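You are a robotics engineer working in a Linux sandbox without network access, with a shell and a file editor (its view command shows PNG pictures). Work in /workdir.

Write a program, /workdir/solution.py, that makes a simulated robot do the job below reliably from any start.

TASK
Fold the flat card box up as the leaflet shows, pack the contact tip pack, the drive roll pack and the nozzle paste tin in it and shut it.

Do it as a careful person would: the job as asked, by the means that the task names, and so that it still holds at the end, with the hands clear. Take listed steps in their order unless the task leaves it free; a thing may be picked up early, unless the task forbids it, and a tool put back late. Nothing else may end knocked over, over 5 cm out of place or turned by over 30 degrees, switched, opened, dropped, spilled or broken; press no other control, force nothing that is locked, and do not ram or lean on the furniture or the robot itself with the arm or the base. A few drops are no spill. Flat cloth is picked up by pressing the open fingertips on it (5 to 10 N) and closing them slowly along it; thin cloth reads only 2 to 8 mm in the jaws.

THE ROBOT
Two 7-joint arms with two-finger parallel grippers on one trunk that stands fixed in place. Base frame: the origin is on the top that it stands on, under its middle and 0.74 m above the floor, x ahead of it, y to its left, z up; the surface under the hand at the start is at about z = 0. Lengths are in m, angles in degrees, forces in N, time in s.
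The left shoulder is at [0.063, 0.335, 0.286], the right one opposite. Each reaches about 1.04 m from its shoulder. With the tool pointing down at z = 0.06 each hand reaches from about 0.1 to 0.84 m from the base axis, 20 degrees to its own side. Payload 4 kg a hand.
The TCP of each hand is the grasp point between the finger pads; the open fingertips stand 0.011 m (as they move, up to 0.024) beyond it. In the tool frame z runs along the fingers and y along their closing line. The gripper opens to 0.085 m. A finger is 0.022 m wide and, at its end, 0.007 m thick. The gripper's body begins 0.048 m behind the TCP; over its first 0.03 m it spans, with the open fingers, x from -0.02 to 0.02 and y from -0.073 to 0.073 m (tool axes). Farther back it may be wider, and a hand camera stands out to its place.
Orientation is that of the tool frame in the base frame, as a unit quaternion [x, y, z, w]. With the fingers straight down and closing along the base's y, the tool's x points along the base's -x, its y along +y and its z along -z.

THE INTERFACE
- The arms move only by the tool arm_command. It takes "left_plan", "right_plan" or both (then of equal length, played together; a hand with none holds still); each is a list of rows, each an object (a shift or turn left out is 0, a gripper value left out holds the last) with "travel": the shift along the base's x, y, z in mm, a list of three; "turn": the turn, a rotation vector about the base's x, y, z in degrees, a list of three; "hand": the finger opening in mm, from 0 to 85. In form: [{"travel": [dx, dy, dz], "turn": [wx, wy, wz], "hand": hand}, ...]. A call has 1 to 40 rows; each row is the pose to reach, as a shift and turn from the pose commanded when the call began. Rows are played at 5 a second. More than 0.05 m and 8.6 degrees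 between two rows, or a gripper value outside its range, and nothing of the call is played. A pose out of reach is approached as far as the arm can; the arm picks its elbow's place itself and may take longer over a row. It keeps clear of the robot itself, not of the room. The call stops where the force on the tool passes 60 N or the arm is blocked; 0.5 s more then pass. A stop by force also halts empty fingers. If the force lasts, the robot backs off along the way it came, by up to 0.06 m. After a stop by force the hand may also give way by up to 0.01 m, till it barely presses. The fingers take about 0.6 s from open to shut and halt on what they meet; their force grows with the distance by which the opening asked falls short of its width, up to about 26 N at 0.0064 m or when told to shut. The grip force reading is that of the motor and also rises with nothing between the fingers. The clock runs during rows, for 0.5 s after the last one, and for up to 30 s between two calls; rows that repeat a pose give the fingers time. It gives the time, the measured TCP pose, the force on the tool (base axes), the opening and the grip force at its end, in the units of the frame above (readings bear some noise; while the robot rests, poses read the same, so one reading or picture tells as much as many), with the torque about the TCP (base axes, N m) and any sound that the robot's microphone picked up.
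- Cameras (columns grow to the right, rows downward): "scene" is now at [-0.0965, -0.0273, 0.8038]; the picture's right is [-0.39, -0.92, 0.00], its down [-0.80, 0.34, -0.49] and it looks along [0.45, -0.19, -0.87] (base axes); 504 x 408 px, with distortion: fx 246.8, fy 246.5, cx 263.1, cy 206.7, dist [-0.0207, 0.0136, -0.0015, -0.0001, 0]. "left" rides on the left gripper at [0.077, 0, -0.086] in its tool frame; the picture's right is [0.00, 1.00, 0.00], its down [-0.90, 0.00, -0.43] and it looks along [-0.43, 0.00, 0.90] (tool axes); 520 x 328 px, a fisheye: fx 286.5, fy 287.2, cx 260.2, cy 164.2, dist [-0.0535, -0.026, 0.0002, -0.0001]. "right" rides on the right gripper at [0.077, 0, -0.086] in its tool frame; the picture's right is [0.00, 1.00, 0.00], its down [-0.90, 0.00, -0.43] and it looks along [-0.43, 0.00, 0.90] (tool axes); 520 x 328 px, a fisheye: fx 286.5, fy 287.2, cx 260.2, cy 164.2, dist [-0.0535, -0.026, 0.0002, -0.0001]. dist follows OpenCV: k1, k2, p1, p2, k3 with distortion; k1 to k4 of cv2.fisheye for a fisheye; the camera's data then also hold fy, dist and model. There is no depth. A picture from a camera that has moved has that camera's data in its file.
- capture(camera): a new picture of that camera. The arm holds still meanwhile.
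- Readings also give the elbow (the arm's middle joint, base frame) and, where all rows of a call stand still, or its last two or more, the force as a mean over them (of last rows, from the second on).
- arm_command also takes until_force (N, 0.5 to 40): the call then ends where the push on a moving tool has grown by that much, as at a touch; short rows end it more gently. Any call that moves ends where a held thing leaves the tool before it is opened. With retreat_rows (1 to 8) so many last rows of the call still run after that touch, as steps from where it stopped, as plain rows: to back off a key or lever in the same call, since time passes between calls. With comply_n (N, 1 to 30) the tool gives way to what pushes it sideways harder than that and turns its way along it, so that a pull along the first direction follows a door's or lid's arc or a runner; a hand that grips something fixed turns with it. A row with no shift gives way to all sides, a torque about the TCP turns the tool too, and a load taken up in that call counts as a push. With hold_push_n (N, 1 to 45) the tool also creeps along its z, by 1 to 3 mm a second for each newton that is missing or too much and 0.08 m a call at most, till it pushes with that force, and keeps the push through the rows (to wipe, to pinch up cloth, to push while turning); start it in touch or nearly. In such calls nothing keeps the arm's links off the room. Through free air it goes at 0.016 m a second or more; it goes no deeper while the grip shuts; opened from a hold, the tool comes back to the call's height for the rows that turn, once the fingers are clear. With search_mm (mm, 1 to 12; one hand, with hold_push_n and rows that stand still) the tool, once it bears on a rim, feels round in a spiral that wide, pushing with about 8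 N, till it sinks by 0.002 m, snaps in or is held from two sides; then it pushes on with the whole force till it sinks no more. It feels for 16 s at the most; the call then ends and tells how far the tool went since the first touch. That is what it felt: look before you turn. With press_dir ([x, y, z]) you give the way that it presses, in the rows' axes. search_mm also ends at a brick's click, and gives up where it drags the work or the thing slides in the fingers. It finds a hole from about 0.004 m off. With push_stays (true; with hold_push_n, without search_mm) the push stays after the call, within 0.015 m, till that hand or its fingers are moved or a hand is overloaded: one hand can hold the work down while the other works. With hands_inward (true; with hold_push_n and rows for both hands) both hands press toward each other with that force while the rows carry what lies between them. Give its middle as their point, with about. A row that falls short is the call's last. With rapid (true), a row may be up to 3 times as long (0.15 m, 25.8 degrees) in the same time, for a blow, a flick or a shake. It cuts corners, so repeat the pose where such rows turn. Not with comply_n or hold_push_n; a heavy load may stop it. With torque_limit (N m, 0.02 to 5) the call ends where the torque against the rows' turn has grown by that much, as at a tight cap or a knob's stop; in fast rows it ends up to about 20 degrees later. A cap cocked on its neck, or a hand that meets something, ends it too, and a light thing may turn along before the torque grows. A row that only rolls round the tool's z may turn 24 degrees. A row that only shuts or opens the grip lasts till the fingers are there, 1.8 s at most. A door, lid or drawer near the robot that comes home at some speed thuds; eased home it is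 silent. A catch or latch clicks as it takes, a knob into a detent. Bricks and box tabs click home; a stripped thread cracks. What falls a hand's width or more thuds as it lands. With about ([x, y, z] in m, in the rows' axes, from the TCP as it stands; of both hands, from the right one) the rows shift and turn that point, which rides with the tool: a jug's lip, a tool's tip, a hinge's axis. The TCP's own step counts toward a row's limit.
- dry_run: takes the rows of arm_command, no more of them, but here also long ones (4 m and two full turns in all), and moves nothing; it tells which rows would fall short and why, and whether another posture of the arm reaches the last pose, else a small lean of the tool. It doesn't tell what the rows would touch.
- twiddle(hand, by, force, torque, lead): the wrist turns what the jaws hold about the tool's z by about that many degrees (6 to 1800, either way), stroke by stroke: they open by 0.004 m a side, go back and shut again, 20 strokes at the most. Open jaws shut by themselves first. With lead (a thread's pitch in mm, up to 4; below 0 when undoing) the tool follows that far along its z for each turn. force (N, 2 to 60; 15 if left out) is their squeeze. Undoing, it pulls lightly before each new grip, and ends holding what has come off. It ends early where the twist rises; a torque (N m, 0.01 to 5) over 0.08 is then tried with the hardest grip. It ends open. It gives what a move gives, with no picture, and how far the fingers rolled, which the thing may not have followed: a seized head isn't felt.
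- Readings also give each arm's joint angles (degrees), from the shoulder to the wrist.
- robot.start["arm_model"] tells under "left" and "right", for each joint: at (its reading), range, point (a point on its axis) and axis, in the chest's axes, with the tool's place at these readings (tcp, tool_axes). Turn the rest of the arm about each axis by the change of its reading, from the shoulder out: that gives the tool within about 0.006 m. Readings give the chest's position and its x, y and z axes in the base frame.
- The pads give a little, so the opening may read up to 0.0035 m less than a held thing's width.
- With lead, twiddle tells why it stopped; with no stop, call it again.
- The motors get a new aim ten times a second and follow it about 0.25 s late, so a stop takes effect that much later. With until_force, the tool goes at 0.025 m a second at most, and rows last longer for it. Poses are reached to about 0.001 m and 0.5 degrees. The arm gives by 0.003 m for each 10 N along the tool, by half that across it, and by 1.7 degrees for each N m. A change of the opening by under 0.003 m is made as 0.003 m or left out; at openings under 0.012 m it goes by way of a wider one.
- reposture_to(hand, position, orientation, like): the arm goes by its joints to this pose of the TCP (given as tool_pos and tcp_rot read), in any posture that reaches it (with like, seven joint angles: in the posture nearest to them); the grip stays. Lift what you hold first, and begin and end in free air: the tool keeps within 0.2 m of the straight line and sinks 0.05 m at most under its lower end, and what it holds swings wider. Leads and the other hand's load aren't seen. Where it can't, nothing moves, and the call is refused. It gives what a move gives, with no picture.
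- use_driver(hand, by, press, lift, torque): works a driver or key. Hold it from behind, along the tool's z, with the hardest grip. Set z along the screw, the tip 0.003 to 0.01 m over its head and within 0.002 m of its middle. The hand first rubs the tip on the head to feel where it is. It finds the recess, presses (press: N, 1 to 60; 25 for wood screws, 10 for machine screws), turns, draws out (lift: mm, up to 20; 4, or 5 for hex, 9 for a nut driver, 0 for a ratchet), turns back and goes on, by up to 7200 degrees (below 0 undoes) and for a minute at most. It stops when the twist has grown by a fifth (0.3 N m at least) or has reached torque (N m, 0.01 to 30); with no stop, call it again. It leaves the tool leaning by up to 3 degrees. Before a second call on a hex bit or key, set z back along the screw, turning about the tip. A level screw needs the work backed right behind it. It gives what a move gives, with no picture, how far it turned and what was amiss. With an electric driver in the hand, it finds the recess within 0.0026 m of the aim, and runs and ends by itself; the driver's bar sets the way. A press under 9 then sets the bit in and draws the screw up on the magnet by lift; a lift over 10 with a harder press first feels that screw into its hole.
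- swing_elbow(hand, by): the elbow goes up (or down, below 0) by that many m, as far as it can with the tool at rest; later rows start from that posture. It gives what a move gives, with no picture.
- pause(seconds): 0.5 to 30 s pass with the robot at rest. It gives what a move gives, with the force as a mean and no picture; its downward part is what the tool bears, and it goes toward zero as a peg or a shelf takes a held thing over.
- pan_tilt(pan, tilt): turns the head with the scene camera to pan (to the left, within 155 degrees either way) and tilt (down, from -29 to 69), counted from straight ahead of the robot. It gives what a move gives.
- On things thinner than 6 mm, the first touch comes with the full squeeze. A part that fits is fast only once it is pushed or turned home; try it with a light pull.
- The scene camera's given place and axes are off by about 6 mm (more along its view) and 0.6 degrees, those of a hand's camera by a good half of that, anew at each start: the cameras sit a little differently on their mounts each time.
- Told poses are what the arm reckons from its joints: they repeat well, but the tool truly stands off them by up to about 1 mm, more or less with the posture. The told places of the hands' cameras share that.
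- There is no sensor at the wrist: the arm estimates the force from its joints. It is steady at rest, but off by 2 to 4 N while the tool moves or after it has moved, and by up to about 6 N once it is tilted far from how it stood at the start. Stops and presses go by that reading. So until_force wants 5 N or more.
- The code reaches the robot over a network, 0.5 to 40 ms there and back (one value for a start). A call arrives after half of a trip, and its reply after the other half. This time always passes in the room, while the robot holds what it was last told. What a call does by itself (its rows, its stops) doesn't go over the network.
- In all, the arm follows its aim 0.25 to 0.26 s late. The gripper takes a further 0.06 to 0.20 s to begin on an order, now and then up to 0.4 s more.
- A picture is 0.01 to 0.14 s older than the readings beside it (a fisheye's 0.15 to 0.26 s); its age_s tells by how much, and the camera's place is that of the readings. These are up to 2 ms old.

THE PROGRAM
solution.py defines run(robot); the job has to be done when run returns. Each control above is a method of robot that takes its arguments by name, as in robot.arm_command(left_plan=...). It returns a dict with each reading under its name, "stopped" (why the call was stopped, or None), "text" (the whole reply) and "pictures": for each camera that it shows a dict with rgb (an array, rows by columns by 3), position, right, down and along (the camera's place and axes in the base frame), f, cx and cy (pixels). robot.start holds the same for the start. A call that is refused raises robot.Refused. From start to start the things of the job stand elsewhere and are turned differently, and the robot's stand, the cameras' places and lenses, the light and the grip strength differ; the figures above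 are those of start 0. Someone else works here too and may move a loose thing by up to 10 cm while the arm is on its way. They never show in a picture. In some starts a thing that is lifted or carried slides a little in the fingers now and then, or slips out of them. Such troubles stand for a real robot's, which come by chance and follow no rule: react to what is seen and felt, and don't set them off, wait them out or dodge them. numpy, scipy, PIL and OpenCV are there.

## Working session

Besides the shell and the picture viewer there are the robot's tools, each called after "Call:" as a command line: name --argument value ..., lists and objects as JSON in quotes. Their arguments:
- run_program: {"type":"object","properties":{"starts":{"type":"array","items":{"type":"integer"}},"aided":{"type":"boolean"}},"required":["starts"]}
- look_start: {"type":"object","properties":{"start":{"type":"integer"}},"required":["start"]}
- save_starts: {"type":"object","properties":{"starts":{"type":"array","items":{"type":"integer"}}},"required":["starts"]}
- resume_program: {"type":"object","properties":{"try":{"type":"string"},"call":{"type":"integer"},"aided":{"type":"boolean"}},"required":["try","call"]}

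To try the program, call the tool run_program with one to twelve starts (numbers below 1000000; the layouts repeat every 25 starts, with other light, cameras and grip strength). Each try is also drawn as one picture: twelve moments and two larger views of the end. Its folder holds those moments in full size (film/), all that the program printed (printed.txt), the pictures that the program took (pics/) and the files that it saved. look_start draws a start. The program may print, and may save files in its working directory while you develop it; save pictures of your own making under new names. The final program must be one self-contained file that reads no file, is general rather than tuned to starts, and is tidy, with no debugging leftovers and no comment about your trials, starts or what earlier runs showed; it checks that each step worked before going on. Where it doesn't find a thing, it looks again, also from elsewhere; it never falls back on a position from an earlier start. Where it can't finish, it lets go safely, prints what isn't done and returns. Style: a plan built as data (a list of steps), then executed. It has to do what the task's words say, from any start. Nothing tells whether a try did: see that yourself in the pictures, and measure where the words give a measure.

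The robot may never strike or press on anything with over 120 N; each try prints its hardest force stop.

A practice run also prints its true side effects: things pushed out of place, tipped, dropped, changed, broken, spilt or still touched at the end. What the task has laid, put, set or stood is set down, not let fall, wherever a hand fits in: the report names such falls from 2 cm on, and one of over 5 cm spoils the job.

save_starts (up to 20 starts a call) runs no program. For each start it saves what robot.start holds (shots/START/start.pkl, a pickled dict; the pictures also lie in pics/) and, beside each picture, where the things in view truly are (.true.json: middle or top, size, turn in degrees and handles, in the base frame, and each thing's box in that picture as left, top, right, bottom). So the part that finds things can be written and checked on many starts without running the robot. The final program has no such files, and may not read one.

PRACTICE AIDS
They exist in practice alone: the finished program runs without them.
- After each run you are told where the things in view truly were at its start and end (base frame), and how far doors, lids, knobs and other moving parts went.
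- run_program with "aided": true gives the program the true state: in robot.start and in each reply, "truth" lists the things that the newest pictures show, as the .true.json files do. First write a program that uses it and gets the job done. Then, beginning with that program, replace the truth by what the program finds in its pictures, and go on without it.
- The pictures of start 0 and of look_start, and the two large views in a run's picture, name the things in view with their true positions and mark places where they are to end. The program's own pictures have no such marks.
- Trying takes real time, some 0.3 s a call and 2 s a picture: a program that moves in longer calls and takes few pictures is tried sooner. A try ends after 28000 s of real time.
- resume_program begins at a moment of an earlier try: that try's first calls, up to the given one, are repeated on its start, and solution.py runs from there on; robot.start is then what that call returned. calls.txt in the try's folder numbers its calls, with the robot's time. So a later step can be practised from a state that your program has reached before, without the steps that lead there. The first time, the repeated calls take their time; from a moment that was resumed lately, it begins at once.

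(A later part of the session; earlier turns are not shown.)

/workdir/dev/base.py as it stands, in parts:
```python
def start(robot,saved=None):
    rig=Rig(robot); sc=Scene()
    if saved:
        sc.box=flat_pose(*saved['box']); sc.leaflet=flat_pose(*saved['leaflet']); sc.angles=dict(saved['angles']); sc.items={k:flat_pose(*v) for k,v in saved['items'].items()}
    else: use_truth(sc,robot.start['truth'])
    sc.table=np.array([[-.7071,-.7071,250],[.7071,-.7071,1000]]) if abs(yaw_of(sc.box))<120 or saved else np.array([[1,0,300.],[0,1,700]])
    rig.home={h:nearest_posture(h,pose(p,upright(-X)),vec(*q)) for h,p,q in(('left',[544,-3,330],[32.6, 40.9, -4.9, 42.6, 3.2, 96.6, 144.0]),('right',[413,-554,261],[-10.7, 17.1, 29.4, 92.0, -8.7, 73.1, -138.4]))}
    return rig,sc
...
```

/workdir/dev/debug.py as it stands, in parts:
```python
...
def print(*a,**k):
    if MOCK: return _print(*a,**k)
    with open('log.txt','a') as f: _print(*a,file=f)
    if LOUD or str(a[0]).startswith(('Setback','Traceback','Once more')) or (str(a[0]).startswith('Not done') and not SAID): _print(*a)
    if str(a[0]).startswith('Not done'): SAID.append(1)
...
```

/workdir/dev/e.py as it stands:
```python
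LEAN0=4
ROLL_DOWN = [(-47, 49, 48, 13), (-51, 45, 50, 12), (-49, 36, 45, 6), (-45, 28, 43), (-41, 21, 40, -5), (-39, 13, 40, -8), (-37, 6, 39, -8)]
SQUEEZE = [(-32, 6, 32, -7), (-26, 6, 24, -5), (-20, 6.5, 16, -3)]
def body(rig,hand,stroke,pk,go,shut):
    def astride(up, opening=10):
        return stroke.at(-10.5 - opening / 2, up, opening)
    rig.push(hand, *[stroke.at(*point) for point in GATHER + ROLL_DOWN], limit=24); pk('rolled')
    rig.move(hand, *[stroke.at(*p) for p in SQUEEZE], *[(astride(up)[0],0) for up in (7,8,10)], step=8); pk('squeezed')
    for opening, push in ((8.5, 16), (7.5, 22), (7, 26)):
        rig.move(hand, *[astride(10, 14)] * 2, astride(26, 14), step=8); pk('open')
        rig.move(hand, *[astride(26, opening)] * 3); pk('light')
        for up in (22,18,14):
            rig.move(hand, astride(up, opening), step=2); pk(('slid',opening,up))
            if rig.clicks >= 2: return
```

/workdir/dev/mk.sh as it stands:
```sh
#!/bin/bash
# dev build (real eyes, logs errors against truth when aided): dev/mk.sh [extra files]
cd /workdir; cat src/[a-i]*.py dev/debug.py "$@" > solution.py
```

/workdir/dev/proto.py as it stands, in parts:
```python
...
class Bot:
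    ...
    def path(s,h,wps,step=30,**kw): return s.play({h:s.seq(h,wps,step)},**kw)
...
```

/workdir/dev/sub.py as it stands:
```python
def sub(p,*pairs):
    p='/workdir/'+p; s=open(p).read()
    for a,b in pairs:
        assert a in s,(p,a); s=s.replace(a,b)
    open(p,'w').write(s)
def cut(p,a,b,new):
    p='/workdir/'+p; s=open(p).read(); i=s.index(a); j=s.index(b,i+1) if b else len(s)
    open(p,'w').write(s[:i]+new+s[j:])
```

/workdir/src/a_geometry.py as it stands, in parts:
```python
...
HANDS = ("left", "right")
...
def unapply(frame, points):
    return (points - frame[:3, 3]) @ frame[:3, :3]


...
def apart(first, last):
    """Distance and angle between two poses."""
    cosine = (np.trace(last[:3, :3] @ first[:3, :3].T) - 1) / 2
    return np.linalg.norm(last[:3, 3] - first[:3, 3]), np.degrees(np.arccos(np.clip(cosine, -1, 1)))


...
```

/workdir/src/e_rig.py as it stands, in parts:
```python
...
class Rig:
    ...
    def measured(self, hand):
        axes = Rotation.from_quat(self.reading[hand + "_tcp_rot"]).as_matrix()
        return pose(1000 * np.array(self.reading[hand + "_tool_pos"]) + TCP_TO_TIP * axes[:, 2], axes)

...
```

Call:
resume_program --try "084_start122" --call 410 --aided true

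```text
start 122: the program ran to its end; ended at 695 s after 58 calls; force stops 0; side effects: spares box is still touched; spares box front is still touched; spares box roll is still touched; spares box inner is still touched; picture: runs/085_start122/film.png
truly, at the start (base frame, m): flat card box middle [0.285, -0.459, 0.002], turned 31.0 degrees; contact tip pack middle [0.592, -0.578, 0.009], turned -149.0 degrees; flat card box inside top [0.284, -0.458, 0.003], turned 31.0 degrees; drive roll pack middle [0.48, -0.703, 0.009], turned 59.0 degrees; nozzle paste tin middle [0.465, -0.544, 0.01], turned -100.0 degrees; flat card box inner wall middle [0.369, -0.598, 0.002], turned to -0.0 degrees (shut 90.0, open 0.0); flat card box right front ear middle [0.434, -0.488, 0.002], turned to -0.0 degrees (shut 90.0, open 0.0); flat card box wall top middle [0.354, -0.573, 0.002], turned to -0.0 degrees (shut 90.0, open 0.0); flat card box front wall middle [0.338, -0.547, 0.002], turned to -0.0 degrees (shut 90.0, open 0.0); flat card box right side middle [0.381, -0.4, 0.002], turned to -0.0 degrees (shut 90.0, open 0.0); flat card box left front ear middle [0.241, -0.606, 0.002], turned to -0.0 degrees (shut 90.0, open 0.0); leaflet middle [0.517, -0.232, 0.133], turned -56.0 degrees; flat card box left side middle [0.188, -0.518, 0.002], turned to -0.0 degrees (shut 90.0, open 0.0); flat card box right back ear middle [0.328, -0.313, 0.002], turned to 0.0 degrees (shut 90.0, open 0.0); flat card box back wall middle [0.231, -0.371, 0.002], turned to -0.0 degrees (shut 90.0, open 0.0); flat card box left back ear middle [0.135, -0.431, 0.002], turned to 0.0 degrees (shut 90.0, open 0.0)
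truly, at the end (base frame, m): flat card box middle [0.213, -0.22, 0.002], turned -159.0 degrees; contact tip pack middle [0.592, -0.578, 0.009], turned -149.0 degrees; flat card box inside top [0.214, -0.221, 0.003], turned -159.0 degrees; flat card box wall top middle [0.186, -0.15, 0.055], turned to 81.0 degrees (shut 90.0, open 0.0); flat card box front wall middle [0.185, -0.148, 0.028], turned to 88.1 degrees (shut 90.0, open 0.0); flat card box inner wall middle [0.196, -0.176, 0.047], turned to 31.1 degrees (shut 90.0, open 0.0); flat card box left front ear middle [0.239, -0.131, 0.027], turned to 89.6 degrees (shut 90.0, open 0.0); flat card box back wall middle [0.251, -0.316, 0.002], turned to 0.0 degrees (shut 90.0, open 0.0); flat card box left back ear middle [0.292, -0.266, 0.027], turned to 93.6 degrees (shut 90.0, open 0.0); flat card box right back ear middle [0.187, -0.308, 0.027], turned to 92.0 degrees (shut 90.0, open 0.0); flat card box right front ear middle [0.134, -0.172, 0.027], turned to 89.6 degrees (shut 90.0, open 0.0); flat card box left side middle [0.293, -0.189, 0.028], turned to 91.4 degrees (shut 90.0, open 0.0); flat card box right side middle [0.133, -0.251, 0.028], turned to 91.4 degrees (shut 90.0, open 0.0); flat card box lid middle [0.286, -0.407, 0.002], turned to -0.0 degrees (shut 90.0, open 0.0); flat card box left lid wing middle [0.383, -0.373, 0.002], turned to 0.1 degrees (shut 90.0, open 0.0); flat card box right lid wing middle [0.192, -0.447, 0.002], turned to 0.0 degrees (shut 90.0, open 0.0)
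truly, parts that move: flat card box inner wall turns from 90 (shut) to 0 (open) degrees: -0 at the start, -0 to 54.1 on the way, 31.1 at the end; flat card box right front ear turns from 90 (shut) to 0 (open) degrees: -0 at the start, -76.2 to 172.1 on the way, 89.6 at the end; flat card box wall top turns from 90 (shut) to 0 (open) degrees: -0 at the start, -0 to 97.3 on the way, 81 at the end; flat card box front wall turns from 90 (shut) to 0 (open) degrees: -0 at the start, -0.1 to 90.5 on the way, 88.1 at the end; flat card box right side turns from 90 (shut) to 0 (open) degrees: -0 at the start, -0 to 160.3 on the way, 91.4 at the end; flat card box left front ear turns from 90 (shut) to 0 (open) degrees: -0 at the start, -73.7 to 172.1 on the way, 89.6 at the end; flat card box left side turns from 90 (shut) to 0 (open) degrees: -0 at the start, -0 to 159.5 on the way, 91.4 at the end; flat card box right back ear turns from 90 (shut) to 0 (open) degrees: 0 at the start, -76.2 to 172.1 on the way, 92 at the end
start [90, 84, 21] at [-9.  57.8] F [-3.1 26.1] w 0.0 32.2 0
rolled [89, 97, 47] at [-6.9  4.8] F [-0.9 17.2] w 47.3 14.8 0
squeezed [88, 97, 44] at [-9.6  5.1] F [-18.5   6.6] w 46.1 15.3 0
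   ! 663.9 stopped in row 4 (left hand): the held thing left the tool; the commanded pose is now the measured one
open [84, 83, 30] at [-1.5 26.9] F [ 2.7 -0.4] w 35.2 17.8 0
light [84, 83, 30] at [-1.9 26.9] F [ 2.3 -0.6] w 35.2 17.8 0
('slid', 8.5, 22) [85, 83, 31] at [-1.8 23.6] F [ 1.7 -0.3] w 35.2 17.3 0
('slid', 8.5, 18) [87, 82, 31] at [-2.3 20.3] F [ 1.5 -0.2] w 35.2 17.4 0
('slid', 8.5, 14) [87, 82, 31] at [-2.6 19.9] F [3.4 6.5] w 35.2 18.0 0
open [84, 83, 30] at [-2.6 27.3] F [ 0.4 -1.9] w 35.2 17.9 0
light [84, 83, 30] at [-2.6 27.4] F [ 0.4 -1.9] w 35.2 17.8 0
('slid', 7.5, 22) [86, 83, 30] at [-2.8 23.8] F [ 0.6 -0.8] w 35.2 18.5 0
('slid', 7.5, 18) [87, 83, 30] at [-2.8 20.4] F [ 0.8 -0.9] w 35.2 17.6 0
('slid', 7.5, 14) [88, 82, 30] at [-3.1 19.5] F [1.3 5.3] w 35.2 17.7 0
open [84, 82, 31] at [-2.7 27.4] F [ 0.7 -2. ] w 35.2 18.3 0
light [84, 82, 31] at [-2.8 27.9] F [ 1.1 -2. ] w 35.2 17.8 0
('slid', 7, 22) [86, 82, 31] at [-3.2 23.7] F [ 1.9 -0.7] w 35.2 18.2 0
('slid', 7, 18) [87, 82, 31] at [-2.9 20.2] F [ 1.6 -1.2] w 35.2 17.7 0
('slid', 7, 14) [88, 81, 31] at [-3.4 19.7] F [3.3 5.2] w 35.2 17.9 0
```

Call:
resume_program --try "084_start120" --call 362 --aided true

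```text
start 120: the program ran to its end; ended at 579 s after 6 calls; force stops 0; side effects: spares box is still touched; spares box inner is still touched; picture: runs/086_start120/film.png
truly, at the start (base frame, m): flat card box middle [0.15, 0.168, 0.002], turned 171.0 degrees; contact tip pack middle [0.253, 0.497, 0.009], turned 29.0 degrees; flat card box inside top [0.149, 0.166, 0.003], turned 171.0 degrees; drive roll pack middle [0.145, 0.636, 0.009], turned -132.0 degrees; nozzle paste tin middle [0.168, 0.452, 0.01], turned 74.0 degrees; flat card box left side middle [0.262, 0.15, 0.002], turned to -0.0 degrees (shut 90.0, open 0.0); flat card box left back ear middle [0.245, 0.049, 0.002], turned to 0.0 degrees (shut 90.0, open 0.0); flat card box left front ear middle [0.277, 0.252, 0.002], turned to -0.0 degrees (shut 90.0, open 0.0); flat card box left lid wing middle [0.219, -0.05, 0.002], turned to 0.0 degrees (shut 90.0, open 0.0); flat card box back wall middle [0.134, 0.066, 0.002], turned to -0.0 degrees (shut 90.0, open 0.0); flat card box front wall middle [0.166, 0.27, 0.002], turned to -0.0 degrees (shut 90.0, open 0.0); flat card box wall top middle [0.17, 0.299, 0.002], turned to -0.0 degrees (shut 90.0, open 0.0); flat card box lid middle [0.119, -0.031, 0.002], turned to 0.0 degrees (shut 90.0, open 0.0)
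truly, at the end (base frame, m): flat card box middle [0.225, 0.134, 0.002], turned 176.0 degrees; contact tip pack middle [0.253, 0.497, 0.009], turned 29.0 degrees; flat card box inside top [0.225, 0.132, 0.003], turned 176.0 degrees; drive roll pack middle [0.145, 0.636, 0.009], turned -132.0 degrees; nozzle paste tin middle [0.168, 0.452, 0.01], turned 74.0 degrees; flat card box wall top middle [0.231, 0.227, 0.053], turned to 72.1 degrees (shut 90.0, open 0.0); flat card box inner wall middle [0.229, 0.199, 0.053], turned to 43.2 degrees (shut 90.0, open 0.0); flat card box front wall middle [0.231, 0.22, 0.026], turned to 68.5 degrees (shut 90.0, open 0.0); flat card box left back ear middle [0.276, 0.058, 0.027], turned to 92.0 degrees (shut 90.0, open 0.0); flat card box right back ear middle [0.163, 0.066, 0.028], turned to 91.8 degrees (shut 90.0, open 0.0); flat card box back wall middle [0.218, 0.031, 0.002], turned to 0.0 degrees (shut 90.0, open 0.0); flat card box left side middle [0.31, 0.128, 0.028], turned to 91.5 degrees (shut 90.0, open 0.0); flat card box right side middle [0.139, 0.14, 0.028], turned to 90.9 degrees (shut 90.0, open 0.0); flat card box lid middle [0.211, -0.067, 0.002], turned to -0.1 degrees (shut 90.0, open 0.0); flat card box left lid wing middle [0.313, -0.077, 0.002], turned to 0.0 degrees (shut 90.0, open 0.0); flat card box right lid wing middle [0.109, -0.063, 0.002], turned to 0.1 degrees (shut 90.0, open 0.0)
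truly, parts that move: flat card box left side turns from 90 (shut) to 0 (open) degrees: -0 at the start, -0 to 159.5 on the way, 91.5 at the end; flat card box left back ear turns from 90 (shut) to 0 (open) degrees: 0 at the start, -73.5 to 172.1 on the way, 92 at the end; flat card box left front ear turns from 90 (shut) to 0 (open) degrees: -0 at the start, -73.5 to 172.1 on the way, 89 at the end; flat card box left lid wing turns from 90 (shut) to 0 (open) degrees: 0 at the start, 0 to 0 on the way, 0 at the end; flat card box back wall turns from 90 (shut) to 0 (open) degrees: -0 at the start, -0.2 to 0.4 on the way, 0 at the end; flat card box front wall turns from 90 (shut) to 0 (open) degrees: -0 at the start, -0.1 to 90.5 on the way, 68.5 at the end; flat card box wall top turns from 90 (shut) to 0 (open) degrees: -0 at the start, -0.1 to 85.4 on the way, 72.1 at the end; flat card box lid turns from 90 (shut) to 0 (open) degrees: 0 at the start, -0.3 to 0.1 on the way, -0.1 at the end
start [89, 85, 20] at [-7.9 59.5] F [ 0.9 27.1] w 0.0 28.8 0
Traceback ecent call last): | File "solution.py", line 2472, in run | try: _run(robot) | File "solution.py", line 2516, in exp | body(rig,hand,stroke,pk,go,shut) | File "solution.py", line 2524, in body | rig.push(hand, *[stroke.at(*point) for point in GATHER + ROLL_DOWN], limit=24); pk('rolled') | File "solution.py", line 811, in push | raise Trouble("the card did not give way") | <run_path>.Trouble: the card did not give way
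```

Call:
resume_program --try "084_start106" --call 327 --aided true

```text
start 106: the program ran to its end; ended at 540 s after 6 calls; force stops 0; side effects: spares box is still touched; spares box front is still touched; spares box inner is still touched; picture: runs/087_start106/film.png
truly, at the start (base frame, m): flat card box middle [0.294, -0.431, 0.002], turned 17.0 degrees; contact tip pack middle [0.444, -0.634, 0.009], turned -123.0 degrees; flat card box inside top [0.294, -0.43, 0.003], turned 17.0 degrees; drive roll pack middle [0.516, -0.5, 0.009], turned -87.0 degrees; nozzle paste tin middle [0.558, -0.682, 0.01], turned -128.0 degrees; leaflet middle [0.455, -0.09, 0.133], turned -63.0 degrees; flat card box inner wall middle [0.342, -0.587, 0.002], turned to -0.0 degrees (shut 90.0, open 0.0); flat card box wall top middle [0.333, -0.559, 0.002], turned to -0.0 degrees (shut 90.0, open 0.0); flat card box front wall middle [0.325, -0.53, 0.002], turned to -0.0 degrees (shut 90.0, open 0.0); flat card box right front ear middle [0.432, -0.496, 0.002], turned to -0.0 degrees (shut 90.0, open 0.0); flat card box right lid wing middle [0.332, -0.206, 0.002], turned to 0.0 degrees (shut 90.0, open 0.0); flat card box lid flap middle [0.207, -0.15, 0.002], turned to 0.0 degrees (shut 90.0, open 0.0); flat card box left front ear middle [0.216, -0.563, 0.002], turned to -0.0 degrees (shut 90.0, open 0.0); flat card box right side middle [0.402, -0.398, 0.002], turned to -0.0 degrees (shut 90.0, open 0.0); flat card box lid middle [0.235, -0.239, 0.002], turned to 0.0 degrees (shut 90.0, open 0.0); flat card box right back ear middle [0.372, -0.3, 0.002], turned to 0.0 degrees (shut 90.0, open 0.0)
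truly, at the end (base frame, m): flat card box middle [0.246, -0.407, 0.002], turned 143.0 degrees; contact tip pack middle [0.444, -0.634, 0.009], turned -123.0 degrees; flat card box inside top [0.245, -0.408, 0.003], turned 143.0 degrees; drive roll pack middle [0.516, -0.5, 0.009], turned -87.0 degrees; nozzle paste tin middle [0.558, -0.682, 0.01], turned -128.0 degrees; flat card box front wall middle [0.295, -0.343, 0.028], turned to 83.3 degrees (shut 90.0, open 0.0); flat card box inner wall middle [0.277, -0.367, 0.051], turned to 18.6 degrees (shut 90.0, open 0.0); flat card box wall top middle [0.294, -0.344, 0.055], turned to 87.7 degrees (shut 90.0, open 0.0); flat card box right front ear middle [0.24, -0.32, 0.027], turned to 104.6 degrees (shut 90.0, open 0.0); flat card box back wall middle [0.184, -0.489, 0.002], turned to 0.2 degrees (shut 90.0, open 0.0); flat card box left back ear middle [0.248, -0.499, 0.027], turned to 92.0 degrees (shut 90.0, open 0.0); flat card box right back ear middle [0.158, -0.431, 0.027], turned to 91.7 degrees (shut 90.0, open 0.0); flat card box left front ear middle [0.335, -0.384, 0.027], turned to 92.1 degrees (shut 90.0, open 0.0); flat card box right side middle [0.178, -0.355, 0.028], turned to 91.7 degrees (shut 90.0, open 0.0); flat card box left side middle [0.315, -0.459, 0.028], turned to 91.6 degrees (shut 90.0, open 0.0); flat card box lid middle [0.125, -0.567, 0.001], turned to -0.6 degrees (shut 90.0, open 0.0)
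truly, parts that move: flat card box inner wall turns from 90 (shut) to 0 (open) degrees: -0 at the start, -0 to 21.6 on the way, 18.6 at the end; flat card box wall top turns from 90 (shut) to 0 (open) degrees: -0 at the start, -0 to 87.7 on the way, 87.7 at the end; flat card box front wall turns from 90 (shut) to 0 (open) degrees: -0 at the start, -0.1 to 90.3 on the way, 83.3 at the end; flat card box right front ear turns from 90 (shut) to 0 (open) degrees: -0 at the start, -70.4 to 172 on the way, 104.6 at the end; flat card box right lid wing turns from 90 (shut) to 0 (open) degrees: 0 at the start, 0 to 0 on the way, 0 at the end; flat card box lid flap turns from 90 (shut) to 0 (open) degrees: 0 at the start, 0 to 0 on the way, 0 at the end; flat card box left front ear turns from 90 (shut) to 0 (open) degrees: -0 at the start, -71.9 to 172 on the way, 92.1 at the end; flat card box right side turns from 90 (shut) to 0 (open) degrees: -0 at the start, -0 to 158.5 on the way, 91.7 at the end
start [89, 76, 14] at [-7.4 59.3] F [ 2.7 29.5] w 0.0 19.3 0
Traceback ecent call last): | File "solution.py", line 2472, in run | try: _run(robot) | File "solution.py", line 2516, in exp | body(rig,hand,stroke,pk,go,shut) | File "solution.py", line 2524, in body | rig.push(hand, *[stroke.at(*point) for point in GATHER + ROLL_DOWN], limit=24); pk('rolled') | File "solution.py", line 811, in push | raise Trouble("the card did not give way") | <run_path>.Trouble: the card did not give way
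```

Call:
resume_program --try "079_start116" --call 294 --aided true

```text
start 116: the program ran to its end; ended at 527 s after 66 calls; force stops 0; side effects: spares box is still touched; spares box inner is still touched; picture: runs/088_start116/film.png
truly, at the start (base frame, m): flat card box middle [0.12, -0.17, 0.002], turned -163.0 degrees; contact tip pack middle [0.213, 0.136, 0.009], turned -141.0 degrees; flat card box inside top [0.121, -0.172, 0.003], turned -163.0 degrees; drive roll pack middle [0.135, 0.139, 0.009], turned -85.0 degrees; nozzle paste tin middle [0.174, 0.324, 0.01], turned -31.0 degrees; flat card box left side middle [0.229, -0.138, 0.002], turned to -0.0 degrees (shut 90.0, open 0.0); flat card box left front ear middle [0.199, -0.04, 0.002], turned to -0.0 degrees (shut 90.0, open 0.0); flat card box left back ear middle [0.258, -0.236, 0.002], turned to 0.0 degrees (shut 90.0, open 0.0); flat card box left lid wing middle [0.277, -0.337, 0.002], turned to 0.0 degrees (shut 90.0, open 0.0); flat card box front wall middle [0.09, -0.071, 0.002], turned to -0.0 degrees (shut 90.0, open 0.0); flat card box back wall middle [0.15, -0.269, 0.002], turned to -0.0 degrees (shut 90.0, open 0.0); flat card box wall top middle [0.082, -0.043, 0.002], turned to -0.0 degrees (shut 90.0, open 0.0)
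truly, at the end (base frame, m): flat card box middle [0.24, -0.183, 0.002], turned -165.0 degrees; contact tip pack middle [0.213, 0.136, 0.009], turned -141.0 degrees; flat card box inside top [0.241, -0.185, 0.003], turned -165.0 degrees; drive roll pack middle [0.135, 0.139, 0.009], turned -85.0 degrees; nozzle paste tin middle [0.174, 0.324, 0.01], turned -31.0 degrees; flat card box inner wall middle [0.225, -0.126, 0.054], turned to 15.4 degrees (shut 90.0, open 0.0); flat card box wall top middle [0.217, -0.098, 0.053], turned to 91.9 degrees (shut 90.0, open 0.0); flat card box front wall middle [0.219, -0.102, 0.027], turned to 73.1 degrees (shut 90.0, open 0.0); flat card box back wall middle [0.267, -0.283, 0.002], turned to 0.0 degrees (shut 90.0, open 0.0); flat card box left front ear middle [0.276, -0.097, 0.027], turned to 89.0 degrees (shut 90.0, open 0.0); flat card box left back ear middle [0.314, -0.238, 0.027], turned to 91.7 degrees (shut 90.0, open 0.0); flat card box right back ear middle [0.205, -0.268, 0.027], turned to 91.9 degrees (shut 90.0, open 0.0); flat card box right front ear middle [0.167, -0.127, 0.027], turned to 89.0 degrees (shut 90.0, open 0.0); flat card box left side middle [0.323, -0.161, 0.028], turned to 91.2 degrees (shut 90.0, open 0.0); flat card box right side middle [0.157, -0.205, 0.028], turned to 91.2 degrees (shut 90.0, open 0.0); flat card box lid middle [0.293, -0.377, 0.002], turned to -0.0 degrees (shut 90.0, open 0.0)
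truly, parts that move: flat card box left side turns from 90 (shut) to 0 (open) degrees: -0 at the start, -0 to 159.7 on the way, 91.2 at the end; flat card box left front ear turns from 90 (shut) to 0 (open) degrees: -0 at the start, -74.1 to 172 on the way, 89 at the end; flat card box left back ear turns from 90 (shut) to 0 (open) degrees: 0 at the start, -74.1 to 172 on the way, 91.7 at the end; flat card box left lid wing turns from 90 (shut) to 0 (open) degrees: 0 at the start, 0 to 0 on the way, 0 at the end; flat card box front wall turns from 90 (shut) to 0 (open) degrees: -0 at the start, -0.2 to 90.2 on the way, 73.1 at the end; flat card box back wall turns from 90 (shut) to 0 (open) degrees: -0 at the start, -0 to 0.3 on the way, 0 at the end; flat card box wall top turns from 90 (shut) to 0 (open) degrees: -0 at the start, -0 to 96.7 on the way, 91.9 at the end; flat card box lid flap turns from 90 (shut) to 0 (open) degrees: 0 at the start, 0 to 0 on the way, 0 at the end
start [89, 97, 7] at [-7.7 58.3] F [-1.8 18.3] w 0.0 10.1 0
   ! 476.9 stopped in row 24 (left hand): the held thing left the tool; the commanded pose is now the measured one
rolled [77, 89, 20] at [-10.   13.4] F [1.  4.9] w 72.3 0.7 0
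squeezed [77, 88, 20] at [-6.4 15. ] F [-4.5  2.9] w 73.9 2.7 0
open [72, 92, 15] at [-3.5 30.6] F [-0.3  2.9] w 56.8 3.2 0
light [73, 92, 15] at [-3.7 30.6] F [-0.8  2.9] w 56.8 3.3 0
('slid', 8.5, 22) [73, 92, 15] at [-4.2 27.8] F [-1.1  6. ] w 57.9 3.7 0
('slid', 8.5, 18) [73, 92, 15] at [-4.5 24.7] F [-2.4  5.9] w 59.5 2.4 0
   ! 496.4 stopped in row 2 (left hand): the held thing left the tool; the commanded pose is now the measured one
('slid', 8.5, 14) [73, 91, 16] at [-5.  20.3] F [-1.1  5. ] w 62.1 1.6 0
open [72, 92, 15] at [-3.7 30.8] F [0.5 3.3] w 55.7 4.4 0
light [73, 92, 15] at [-3.7 30.8] F [0.4 3. ] w 55.2 3.7 0
('slid', 7.5, 22) [73, 92, 15] at [-3.9 29. ] F [-0.   5.5] w 56.3 3.8 0
   ! 508.7 stopped in row 2 (left hand): the held thing left the tool; the commanded pose is now the measured one
('slid', 7.5, 18) [73, 92, 15] at [-4.6 25.5] F [-0.2  4.8] w 57.6 2.9 0
   ! 511.8 stopped in row 2 (left hand): the held thing left the tool; the commanded pose is now the measured one
('slid', 7.5, 14) [73, 92, 16] at [-4.6 20.4] F [-0.7  5.9] w 61.6 1.7 0
open [73, 92, 15] at [-3.1 31. ] F [1. 4.] w 54.1 3.6 0
light [73, 92, 15] at [-3.2 31.1] F [0.  3.4] w 54.1 3.6 0
('slid', 7, 22) [73, 92, 15] at [-3.6 28.9] F [0.1 6.3] w 54.7 2.4 0
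('slid', 7, 18) [73, 92, 15] at [-4.2 25.1] F [-0.8  6.5] w 56.8 2.0 0
   ! 524.5 stopped in row 2 (left hand): the held thing left the tool; the commanded pose is now the measured one
('slid', 7, 14) [73, 92, 15] at [-3.8 20.7] F [0.4 6.4] w 60.5 1.2 0
```

```bash
cd /workdir && cat src/e_rig.py && cat dev/debug.py && cat dev/r.py
```

```text
# ---------------------------------------------------------------- driving the robot

MOST_GIVE = 28     # an arm that lags its aim by much more counts as blocked


class Rig:
    """The robot in this program's units, with the poses last commanded."""

    def __init__(self, robot):
        self.robot, self.reading = robot, robot.start
        self.aim = {hand: self.measured(hand) for hand in HANDS}
        self.clicks = 0

    def measured(self, hand):
        axes = Rotation.from_quat(self.reading[hand + "_tcp_rot"]).as_matrix()
        return pose(1000 * np.array(self.reading[hand + "_tool_pos"]) + TCP_TO_TIP * axes[:, 2], axes)

    def force(self, hand):
        return np.array(self.reading[hand + "_contact_force"])

    def opening(self, hand):
        return 1000 * self.reading[hand + "_gripper_width"]

    def is_holding(self, hand):
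        return self.opening(hand) > 12 and self.reading[hand + "_finger_force"] > 8

    def posture(self, hand):
        return nearest_posture(hand, self.aim[hand], np.array(self.reading[hand + "_joint angles"]))

    def body(self, hand):
        return body_balls(hand, self.posture(hand), self.opening(hand))

    def call(self, control, **arguments):
        try:
            return getattr(self.robot, control)(**arguments)
        except self.robot.Refused as refusal:
            self.aim = {hand: self.measured(hand) for hand in HANDS}
            raise Trouble(f"the robot refused: {refusal}") from None

    def take(self, reply, hands=(), may_stop=False):
        self.reading = reply
        self.clicks += " ".join(re.findall("heard:(.*)", reply["text"])).count("click")
        log_reply(self, reply)
        if reply["stopped"] or "out of reach" in reply["text"]:
            self.aim.update({hand: self.measured(hand) for hand in (HANDS if reply["stopped"] else hands)})
            if not reply["stopped"]:
                raise OutOfReach("a pose was out of reach")
            if not may_stop:
                raise Trouble(f"the arm {reply['stopped']}")

    def rows(self, hand, waypoints, step):
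        """Poses and openings, one for each row; a waypoint is a pose or a pose with an opening."""
        rows, last = [], self.aim[hand]
        for waypoint in waypoints:
            target, opening = waypoint if isinstance(waypoint, tuple) else (waypoint, None)
            distance, angle = apart(last, target)
            count = max(1, int(np.ceil(max(distance / step, angle / 8) - 1e-6)))
            rows += [(between(last, target, (k + 1) / count), opening) for k in range(count)]
            last = target
        return rows

    def play(self, plans, step=30, carrying=False, **options):
        """Moves the hands together, each through its waypoints."""
        rows = {hand: self.rows(hand, waypoints, step) for hand, waypoints in plans.items()}
        first, count = 0, max(map(len, rows.values()))
        while first < count:
            arguments = {}
            for hand, all_rows in rows.items():
                begin, plan = self.aim[hand], []
                for k in range(first, min(first + 40, count)):
                    target, opening = all_rows[min(k, len(all_rows) - 1)]
                    spin = Rotation.from_matrix(target[:3, :3] @ begin[:3, :3].T).as_rotvec()
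                    plan.append({"travel": ((target - begin) @ vec(0, 0, -TCP_TO_TIP, 1))[:3].tolist(),
                                 "turn": np.degrees(spin).tolist()})
                    if opening is not None:
                        plan[-1]["hand"] = float(opening)
                arguments[hand + "_plan"], self.aim[hand] = plan, target
            reply = self.call("arm_command", **arguments, **options)
            let_go, idle = re.search(r"row (\d+).*held thing left", reply["stopped"] or ""), {
                hand: [self.aim[hand]] for hand in HANDS if hand not in plans}
            self.take(reply, plans, "until_force" in options or (let_go and not carrying))
            if let_go:
                if idle:
                    self.play(idle, 8)
                remaining = {hand: all_rows[min(first + int(let_go[1]) - 1, len(all_rows) - 1):] for hand, all_rows in rows.items()}
                return self.play(remaining, step + 1, **options)
            if reply["stopped"]:
                return
            first += 40

    def move(self, hand, *waypoints, **options):
        self.play({hand: waypoints}, **options)

    def push(self, hand, *waypoints, limit=20):
        """Moves the hand slowly against card, which should give way before the force grows by the limit."""
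        self.move(hand, *waypoints, step=8, until_force=limit)
        if self.reading["stopped"]:
            raise Trouble("the card did not give way")

    def nudge(self, hand, shift, **options):
        self.move(hand, shifted(self.aim[hand], shift), **options)

    def grip(self, hand, opening):
        self.move(hand, (self.aim[hand], opening))

    def wait(self, seconds):
        self.take(self.call("pause", seconds=seconds))

    def loaded(self, hand, target, force):
        """The pose to ask for so that the fingertips push with that force when they are at the target."""
        give = compliance(hand, self.posture(hand)) @ force
        return shifted(target, give * min(1, MOST_GIVE / max(norm(give), 1)))

    def bear(self, hand, target, force, leeway):
        """Pushes with the force from about the target on, till the fingertips go no further. Gives their pose."""
        direction, here = unit(force), target
        for _ in range(6):
            self.move(hand, self.loaded(hand, here, force), step=5)
            further = (self.measured(hand) - here)[:3, 3] @ direction
            here = shifted(here, further * direction)
            log_bear(self, hand, further, force)
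            if abs((here - target)[:3, 3] @ direction) > leeway:
                break
            if abs(further) < 1:
                return here
        raise Trouble("the hand found nothing to bear on where it should be")

    def insist(self, hand):
        """Makes up for how far the arm gives under its load."""
        target = self.aim[hand][:3, 3]
        for _ in range(3):
            missing = target - self.measured(hand)[:3, 3]
            if np.linalg.norm(missing) < 1 or np.linalg.norm(self.force(hand)) > 24:
                break
            self.nudge(hand, missing)

    def travel(self, hand, goal, scene, attempts=600):
        """Takes the arm to the posture through free air; False if there is no route."""
        if np.abs(goal - self.posture(hand)).max() < 0.5:
            return True
        for caution in (15, 40, 65):
            router = Router(hand, scene, self.opening(hand), self.body(OTHER[hand]), caution)
            route = router.route(self.posture(hand), goal, attempts)
            if route is None:
                break
            with suppress(OutOfReach):
                for joints in router.strides(route):
                    self.stride(hand, joints)
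                return True
        return False

    def stride(self, hand, joints):
        """Goes by the joints; where the robot won't, as it is close to the other arm, by rows along the same path."""
        path = forward(hand, np.linspace(self.posture(hand), joints, 9))[0]
        try:
            reply = self.call(
                "reposture_to", hand=hand, position=(apply(path[-1], -TCP_TO_TIP * Z) / 1000).tolist(),
                orientation=Rotation.from_matrix(path[-1, :3, :3]).as_quat().tolist(), like=joints.tolist())
        except Trouble:
            log('   by rows', hand)
            return self.move(hand, *path[1:])
        self.aim[hand] = path[-1]
        self.take(reply, [hand])
        log_stride(self, hand, joints)




# ---------------------------------------------------------------- DEVELOPMENT ONLY
import time, json, pickle
np.set_printoptions(precision=1,suppress=True,linewidth=150)
def log(*a): print(*a)
def cpu(): return f'cpu {time.process_time():.0f}'
MOCK=False; VERBOSE=False; RIG=None
def log_reply(rig,o):
    if not MOCK:
        with open('contact.txt','a') as f:
            for h in HANDS: f.write(json.dumps(dict(h=h,t=o['clock'],aim=rig.aim[h].round(4).tolist(),m=rig.measured(h).round(4).tolist(),F=list(o[h+'_contact_force']),T=list(o[h+'_torque']),q=list(o[h+'_joint angles']),w=o[h+'_gripper_width'],stop=o['stopped']))+'\n')
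    for l in o['text'].split('\n'):
        k=l.split(':')[0]
        if k in('clock','chest position','chest axes','head pan, tilt') or k.startswith(('left_','right_')) or 'joints allow' in k or 'as much as was asked' in l or not l: continue
        print('   !',o['clock'],l[:170])
def log_stride(rig,h,q):
    d=np.array(rig.reading[h+'_joint angles'])-q
    if np.abs(d).max()>12 or VERBOSE: print('  stride',h,rig.reading['clock'],np.round(q),'off',np.round(d))
def log_fit(tr,match,change): tr.match=match
def log_bear(rig,h,further,force):
    if VERBOSE: print('     bear',round(further,1),'want',force,'felt',-rig.force(h))
TN={'front wall':'front','wall top':'top','inner wall':'inner','back wall':'back','lid':'lid','lid flap':'flap'}
for _n,_s in(('right',1),('left',-1)):
    TN[_n+' side']=('side',_s); TN[_n+' lid wing']=('wing',_s); TN[_n+' front ear']=('ear',_s,-1); TN[_n+' back ear']=('ear',_s,1)
def short(k): return k if isinstance(k,str) else 'RL'[k[1]<0]+('' if len(k)<3 else 'bf'[k[2]<0])+k[0]
def read_truth(T):
    out=dict(angles={},items={})
    for t in T:
        if 'centre' not in t: continue
        n=t['name']; f=flat_pose(t['centre'][0]*1000,t['centre'][1]*1000,t.get('yaw',0))
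        if 'now' in t: out['angles'][TN[n[14:]]]=t['now']
        elif n=='flat card box':
            tilt=t['tilt']; out['tilt']=tilt; out['box']=f@flat_pose(0,-WALL_Y*(1-cos_sin(tilt)[0]),0)
        elif n=='leaflet': out['leaflet']=f
        elif n in ITEMS: out['items'][n]=f; out[n]=t
    return out
def peek(tag,only=('back','lid','flap','wing')):
    if MOCK: return
    T=read_truth(RIG.robot.capture(camera='left').get('truth',[])+RIG.robot.capture(camera='right').get('truth',[]))
    print('  peek',tag,' '.join(sorted(f'{short(k)}={v:.0f}' for k,v in T['angles'].items() if any(o in short(k) for o in only))),*[RIG.force(h) for h in HANDS])
_print=print
def print(*a,**k):
    if MOCK: return _print(*a,**k)
    with open('log.txt','a') as f: _print(*a,file=f)
    if LOUD or str(a[0]).startswith(('Setback','Traceback','Once more')) or (str(a[0]).startswith('Not done') and not SAID): _print(*a)
    if str(a[0]).startswith('Not done'): SAID.append(1)
LOUD=False; SAID=[]
def save_state(cell,plan):
    e=cell.eyes
    with open(MOCK+'.pkl' if MOCK else 'states.pkl','ab') as f: pickle.dump(dict(clock=cell.rig.reading['clock'],scene=cell.scene.__dict__,shape=cell.shape,packed=cell.packed,plan=[[str(s) for s in st] for st in plan],
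        eyes={k:getattr(e,k,None) for k in('loose','unseen','lost','handled','last_seen')},spread=hasattr(e,'tracker') and e.tracker.spread,cams=hasattr(e,'tracker') and {k:c.__dict__ for k,c in e.tracker.cameras.items()},first=len(cell.first_looks)),f)
def restore(robot,folder):
    global LOUD; LOUD=True
    S=[]
    with open('/workdir/runs/'+folder+'/states.pkl','rb') as f:
        while True:
            try: S.append(pickle.load(f))
            except EOFError: break
    s=[s for s in S if s['clock']<=robot.start['clock']+.05][-1]; cell=Cell(robot); cell.scene.__dict__.update(s['scene']); cell.shape,cell.packed=s['shape'],s['packed']
    cell.eyes.__dict__.update(s['eyes']); cell.eyes.tracker.spread=s['spread']; cell.first_looks=[]; cell.eyes.panorama=[None]
    for k,c in s['cams'].items(): cell.eyes.tracker.cameras[k].__dict__.update(c)
    names=sum(s['plan'],[]); plan=[[x for x in st if str(x) in names] for st in make_plan()]
    return cell,[st for st in plan if st]
_run=run
def run(robot):
    try: _run(robot)
    except Exception:
        import traceback; print('Traceback '+' | '.join(l.strip() for l in traceback.format_exc().split('\n') if l.strip() and not set(l.strip())<=set('~^'))[-420:])
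TRUTH=dict(angles={},items={}); FRESH=[]; LOOK=[0]
def log_picture(eyes,camera,reply):
    global RIG; RIG=eyes.rig; t=reply.get('truth',[]); FRESH.extend(t)
    if MOCK: return
    pic=dict(reply['pictures'][camera]); pic['rgb']=cv2.imencode('.png',pic['rgb'])[1]; e=eyes
    with open('looks.pkl','ab') as f:
        pickle.dump(dict(n=LOOK[0],cam=camera,pic=pic,truth=t,reading={k:v for k,v in e.rig.reading.items() if k not in('pictures','truth','text','arm_model')},scene=e.scene.__dict__,
            eyes={k:getattr(e,k) for k in('loose','unseen')},spread=e.tracker.spread,cams={k:c.__dict__ for k,c in e.tracker.cameras.items()}),f)
def log_leads(eyes,leads,fit): eyes.leads=leads; eyes.tracker.match=fit.match
def fresh_truth():
    T=read_truth(FRESH); TRUTH['angles'].update(T['angles']); TRUTH['items'].update(T['items']); return T
def log_box(eyes,tag):
    T=fresh_truth(); sc=eyes.scene; out=[]; FRESH.clear()
    if 'box' in T and sc.box is not None: out.append(f"err {unapply(T['box'],sc.box[:3,3])[:2]} {wrap(yaw_of(sc.box)-yaw_of(T['box'])):.1f}"+(f" TILT {T['tilt']}" if T['tilt']>2 else ''))
    for k in CREASES:
        a=sc.angles.get(k,0); t=T['angles'].get(k)
        if k in eyes.leads or (t is not None and abs(a-t)>5): out.append(f"{short(k)} {a:.0f}"+('' if t is None else f"({t:.0f})"+'!'*int(abs(a-t)>8))+(f" c{eyes.leads[k]:.0f}" if k in eyes.leads else '')+'?'*(k in eyes.unseen))
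    log(f"  look {LOOK[0]} t{eyes.rig.reading['clock']:.0f} {'LOST ' if eyes.lost else ''}{tag} m{eyes.tracker.match:.2f} sd{eyes.tracker.place_error():.1f}",*out); LOOK[0]+=1
def log_items(eyes,found):
    fresh_truth(); T=TRUTH
    if found: log('  items',LOOK[0],*[n[:3]+(f" {apart(f,T['items'][n])[0]:.1f}/{0 if ITEMS[n].round else (yaw_of(f)-yaw_of(T['items'][n])+90)%180-90:.0f}" if n in T['items'] else f' {f[:2,3]}') for n,f in found.items()])
    if found: LOOK[0]+=1
def _run(robot):
    global RIG
    cell,plan=restore(robot,FOLDER); RIG=cell.rig
    execute(cell,plan[:STAGES])
FOLDER,STAGES='079_start116',1
```

```bash
cd /workdir && python3 - <<'E'
import sys; sys.path.insert(0,'dev')
from sub import sub
sub('dev/e0.py',("""    for h in HANDS:
        if h!=hand: rig.aim[h]=rig.measured(h)
""","""    import glob
    for p in glob.glob('/workdir/runs/0[78][49]_start*/contact.txt')+glob.glob('/workdir/runs/[1-9]*_start*/contact.txt')+glob.glob('/workdir/runs/09*_start*/contact.txt'):
        for l in open(p):
            r=json.loads(l)
            if abs(r['t']-robot.start['clock'])<.25 and apart(np.array(r['m']),rig.measured(r['h']))[0]<1: rig.aim[r['h']]=np.array(r['aim']); print('aim from',p,r['h'])
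    for h in HANDS: rig.aim[h][:3,:3]=Rotation.from_matrix(rig.aim[h][:3,:3]).as_matrix()
    hand=min(HANDS,key=lambda h:abs(unapply(box,rig.aim[h][:3,3])[1]+70))
"""))
E
cat dev/e0.py | head -20; dev/mk.sh dev/e0.py dev/e.py
```

```text
def exp(robot):
    global RIG,LOUD
    LOUD=True
    cell=Cell(robot); rig=RIG=cell.rig
    T=read_truth(robot.capture(camera='left').get('truth',[])+robot.capture(camera='right').get('truth',[])+robot.capture(camera='scene').get('truth',[]))
    hand=min(HANDS,key=lambda h:rig.force(h)[2]); box=T['box']@flat_pose(0,OFF,0)
    import glob
    for p in glob.glob('/workdir/runs/0[78][49]_start*/contact.txt')+glob.glob('/workdir/runs/[1-9]*_start*/contact.txt')+glob.glob('/workdir/runs/09*_start*/contact.txt'):
        for l in open(p):
            r=json.loads(l)
            if abs(r['t']-robot.start['clock'])<.25 and apart(np.array(r['m']),rig.measured(r['h']))[0]<1: rig.aim[r['h']]=np.array(r['aim']); print('aim from',p,r['h'])
    for h in HANDS: rig.aim[h][:3,:3]=Rotation.from_matrix(rig.aim[h][:3,:3]).as_matrix()
    hand=min(HANDS,key=lambda h:abs(unapply(box,rig.aim[h][:3,3])[1]+70))
    x=unapply(box,rig.aim[hand][:3,3])[0]
    frame=crease_frame('front',round(x/15)*15); 
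    if abs(frame[0,3]-x)>8: frame=crease_frame('front',-round(x/15)*15)
    stroke=Stroke(Way(None,0,0,{'frame':frame,'axes':turn(Y,-LEAN0)@(box@frame)[:3,:3].T@rig.aim[hand][:3,:3]}),box)
    W=('front','top','inner')
    def pk(tag):
        T=read_truth(robot.capture(camera='left').get('truth',[])+robot.capture(camera='right').get('truth',[]))
```

Call:
resume_program --try "084_start122" --call 410 --aided true

```text
start 122: the program ran to its end; ended at 662 s after 20 calls; force stops 0; side effects: spares box is still touched; spares box front is still touched; spares box inner is still touched; picture: runs/089_start122/film.png
truly, at the start (base frame, m): flat card box middle [0.285, -0.459, 0.002], turned 31.0 degrees; contact tip pack middle [0.592, -0.578, 0.009], turned -149.0 degrees; flat card box inside top [0.284, -0.458, 0.003], turned 31.0 degrees; drive roll pack middle [0.48, -0.703, 0.009], turned 59.0 degrees; nozzle paste tin middle [0.465, -0.544, 0.01], turned -100.0 degrees; flat card box inner wall middle [0.369, -0.598, 0.002], turned to -0.0 degrees (shut 90.0, open 0.0); flat card box right front ear middle [0.434, -0.488, 0.002], turned to -0.0 degrees (shut 90.0, open 0.0); flat card box wall top middle [0.354, -0.573, 0.002], turned to -0.0 degrees (shut 90.0, open 0.0); flat card box front wall middle [0.338, -0.547, 0.002], turned to -0.0 degrees (shut 90.0, open 0.0); flat card box right side middle [0.381, -0.4, 0.002], turned to -0.0 degrees (shut 90.0, open 0.0); flat card box left front ear middle [0.241, -0.606, 0.002], turned to -0.0 degrees (shut 90.0, open 0.0); leaflet middle [0.517, -0.232, 0.133], turned -56.0 degrees; flat card box left side middle [0.188, -0.518, 0.002], turned to -0.0 degrees (shut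 90.0, open 0.0); flat card box right back ear middle [0.328, -0.313, 0.002], turned to 0.0 degrees (shut 90.0, open 0.0); flat card box back wall middle [0.231, -0.371, 0.002], turned to -0.0 degrees (shut 90.0, open 0.0); flat card box left back ear middle [0.135, -0.431, 0.002], turned to 0.0 degrees (shut 90.0, open 0.0)
truly, at the end (base frame, m): flat card box middle [0.214, -0.221, 0.001], turned -158.0 degrees; contact tip pack middle [0.592, -0.578, 0.009], turned -149.0 degrees; flat card box inside top [0.214, -0.222, 0.003], turned -158.0 degrees; flat card box wall top middle [0.187, -0.153, 0.055], turned to 80.2 degrees (shut 90.0, open 0.0); flat card box inner wall middle [0.188, -0.156, 0.03], turned to 100.2 degrees (shut 90.0, open 0.0); flat card box front wall middle [0.185, -0.15, 0.028], turned to 89.7 degrees (shut 90.0, open 0.0); flat card box left front ear middle [0.239, -0.132, 0.027], turned to 89.6 degrees (shut 90.0, open 0.0); flat card box back wall middle [0.252, -0.317, 0.002], turned to 0.3 degrees (shut 90.0, open 0.0); flat card box left back ear middle [0.293, -0.266, 0.027], turned to 93.6 degrees (shut 90.0, open 0.0); flat card box right back ear middle [0.187, -0.309, 0.028], turned to 92.0 degrees (shut 90.0, open 0.0); flat card box left side middle [0.294, -0.189, 0.028], turned to 91.4 degrees (shut 90.0, open 0.0); flat card box right side middle [0.133, -0.253, 0.028], turned to 90.1 degrees (shut 90.0, open 0.0); flat card box lid middle [0.288, -0.408, 0.002], turned to -0.3 degrees (shut 90.0, open 0.0); flat card box right lid wing middle [0.194, -0.449, 0.002], turned to 0.0 degrees (shut 90.0, open 0.0); flat card box left lid wing middle [0.384, -0.373, 0.002], turned to 0.2 degrees (shut 90.0, open 0.0); flat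 card box lid flap middle [0.322, -0.495, 0.002], turned to 0.0 degrees (shut 90.0, open 0.0)
truly, parts that move: flat card box inner wall turns from 90 (shut) to 0 (open) degrees: -0 at the start, -0 to 109.8 on the way, 100.2 at the end; flat card box right front ear turns from 90 (shut) to 0 (open) degrees: -0 at the start, -0 to 92.3 on the way, 89.5 at the end; flat card box wall top turns from 90 (shut) to 0 (open) degrees: -0 at the start, -0 to 92.1 on the way, 80.2 at the end; flat card box front wall turns from 90 (shut) to 0 (open) degrees: -0 at the start, -0 to 90 on the way, 89.7 at the end; flat card box right side turns from 90 (shut) to 0 (open) degrees: -0 at the start, -0 to 90.2 on the way, 90.1 at the end; flat card box left front ear turns from 90 (shut) to 0 (open) degrees: -0 at the start, -0 to 105.4 on the way, 89.6 at the end; flat card box left side turns from 90 (shut) to 0 (open) degrees: -0 at the start, -0 to 91.5 on the way, 91.4 at the end; flat card box right back ear turns from 90 (shut) to 0 (open) degrees: 0 at the start, 0 to 92 on the way, 92 at the end
aim from /workdir/runs/084_start122/contact.txt left
aim from /workdir/runs/084_start122/contact.txt right
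start [90, 84, 21] at [-9.2 57.8] F [-3.1 26.1] w 0.0 32.2 0
rolled [89, 92, 62] at [-11.1  11.9] F [-1.7  2.3] w 38.4 1.8 0
squeezed [90, 70, 110] at [-3.  12.9] F [-1.7  2.4] w 9.2 25.5 0
open [90, 75, 104] at [-3.3 28.6] F [-1.3  0.3] w 14.5 0.1 0
light [90, 76, 104] at [-3.2 28.7] F [-0.5  0.3] w 9.5 3.4 0
   ! 661.6 heard: click, click
('slid', 8.5, 22) [90, 80, 100] at [-3.  27.5] F [0.8 5.7] w 9.5 4.0 2
```

Call:
resume_program --try "084_start120" --call 362 --aided true

```text
start 120: the program ran to its end; ended at 588 s after 20 calls; force stops 0; side effects: spares box is still touched; spares box front is still touched; spares box inner is still touched; picture: runs/090_start120/film.png
truly, at the start (base frame, m): flat card box middle [0.15, 0.168, 0.002], turned 171.0 degrees; contact tip pack middle [0.253, 0.497, 0.009], turned 29.0 degrees; flat card box inside top [0.149, 0.166, 0.003], turned 171.0 degrees; drive roll pack middle [0.145, 0.636, 0.009], turned -132.0 degrees; nozzle paste tin middle [0.168, 0.452, 0.01], turned 74.0 degrees; flat card box left side middle [0.262, 0.15, 0.002], turned to -0.0 degrees (shut 90.0, open 0.0); flat card box left back ear middle [0.245, 0.049, 0.002], turned to 0.0 degrees (shut 90.0, open 0.0); flat card box left front ear middle [0.277, 0.252, 0.002], turned to -0.0 degrees (shut 90.0, open 0.0); flat card box left lid wing middle [0.219, -0.05, 0.002], turned to 0.0 degrees (shut 90.0, open 0.0); flat card box back wall middle [0.134, 0.066, 0.002], turned to -0.0 degrees (shut 90.0, open 0.0); flat card box front wall middle [0.166, 0.27, 0.002], turned to -0.0 degrees (shut 90.0, open 0.0); flat card box wall top middle [0.17, 0.299, 0.002], turned to -0.0 degrees (shut 90.0,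 open 0.0); flat card box lid middle [0.119, -0.031, 0.002], turned to 0.0 degrees (shut 90.0, open 0.0)
truly, at the end (base frame, m): flat card box middle [0.225, 0.132, 0.001], turned 176.0 degrees; contact tip pack middle [0.253, 0.497, 0.009], turned 29.0 degrees; flat card box inside top [0.225, 0.131, 0.003], turned 176.0 degrees; drive roll pack middle [0.145, 0.636, 0.009], turned -132.0 degrees; nozzle paste tin middle [0.168, 0.452, 0.01], turned 74.0 degrees; flat card box wall top middle [0.23, 0.205, 0.055], turned to 80.5 degrees (shut 90.0, open 0.0); flat card box inner wall middle [0.23, 0.202, 0.029], turned to 99.5 degrees (shut 90.0, open 0.0); flat card box front wall middle [0.23, 0.209, 0.028], turned to 89.9 degrees (shut 90.0, open 0.0); flat card box left front ear middle [0.287, 0.202, 0.027], turned to 90.1 degrees (shut 90.0, open 0.0); flat card box right back ear middle [0.164, 0.064, 0.027], turned to 91.8 degrees (shut 90.0, open 0.0); flat card box left back ear middle [0.277, 0.057, 0.027], turned to 92.0 degrees (shut 90.0, open 0.0); flat card box back wall middle [0.218, 0.029, 0.002], turned to 0.2 degrees (shut 90.0, open 0.0); flat card box right side middle [0.139, 0.138, 0.028], turned to 90.9 degrees (shut 90.0, open 0.0); flat card box left side middle [0.311, 0.127, 0.028], turned to 91.3 degrees (shut 90.0, open 0.0); flat card box lid middle [0.211, -0.068, 0.002], turned to -0.2 degrees (shut 90.0, open 0.0); flat card box right lid wing middle [0.109, -0.065, 0.002], turned to 0.1 degrees (shut 90.0, open 0.0)
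truly, parts that move: flat card box left side turns from 90 (shut) to 0 (open) degrees: -0 at the start, -0 to 91.5 on the way, 91.3 at the end; flat card box left back ear turns from 90 (shut) to 0 (open) degrees: 0 at the start, 0 to 92 on the way, 92 at the end; flat card box left front ear turns from 90 (shut) to 0 (open) degrees: -0 at the start, -0 to 103.9 on the way, 90.1 at the end; flat card box left lid wing turns from 90 (shut) to 0 (open) degrees: 0 at the start, 0 to 0 on the way, 0 at the end; flat card box back wall turns from 90 (shut) to 0 (open) degrees: -0 at the start, -0 to 0.2 on the way, 0.2 at the end; flat card box front wall turns from 90 (shut) to 0 (open) degrees: -0 at the start, -0 to 90 on the way, 89.9 at the end; flat card box wall top turns from 90 (shut) to 0 (open) degrees: -0 at the start, -0 to 95.9 on the way, 80.5 at the end; flat card box lid turns from 90 (shut) to 0 (open) degrees: 0 at the start, -0.2 to 0 on the way, -0.2 at the end
aim from /workdir/runs/084_start120/contact.txt left
aim from /workdir/runs/084_start120/contact.txt right
start [89, 86, 20] at [-7.8 59.6] F [ 0.9 27.1] w 0.0 29.2 0
rolled [89, 96, 58] at [-10.8  14.1] F [0.9 1.3] w 37.5 1.0 0
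squeezed [90, 72, 109] at [-2.6 15. ] F [ 3.9 -2.2] w 9.3 31.4 0
open [90, 77, 102] at [-3.6 30.3] F [-0.2 -1.7] w 14.1 0.1 0
light [90, 78, 102] at [-2.9 30.2] F [ 2.9 -0.7] w 9.9 4.0 0
   ! 588.3 heard: click, click
('slid', 8.5, 22) [90, 80, 100] at [-2.7 28.4] F [3.8 4.8] w 9.6 4.4 2
```

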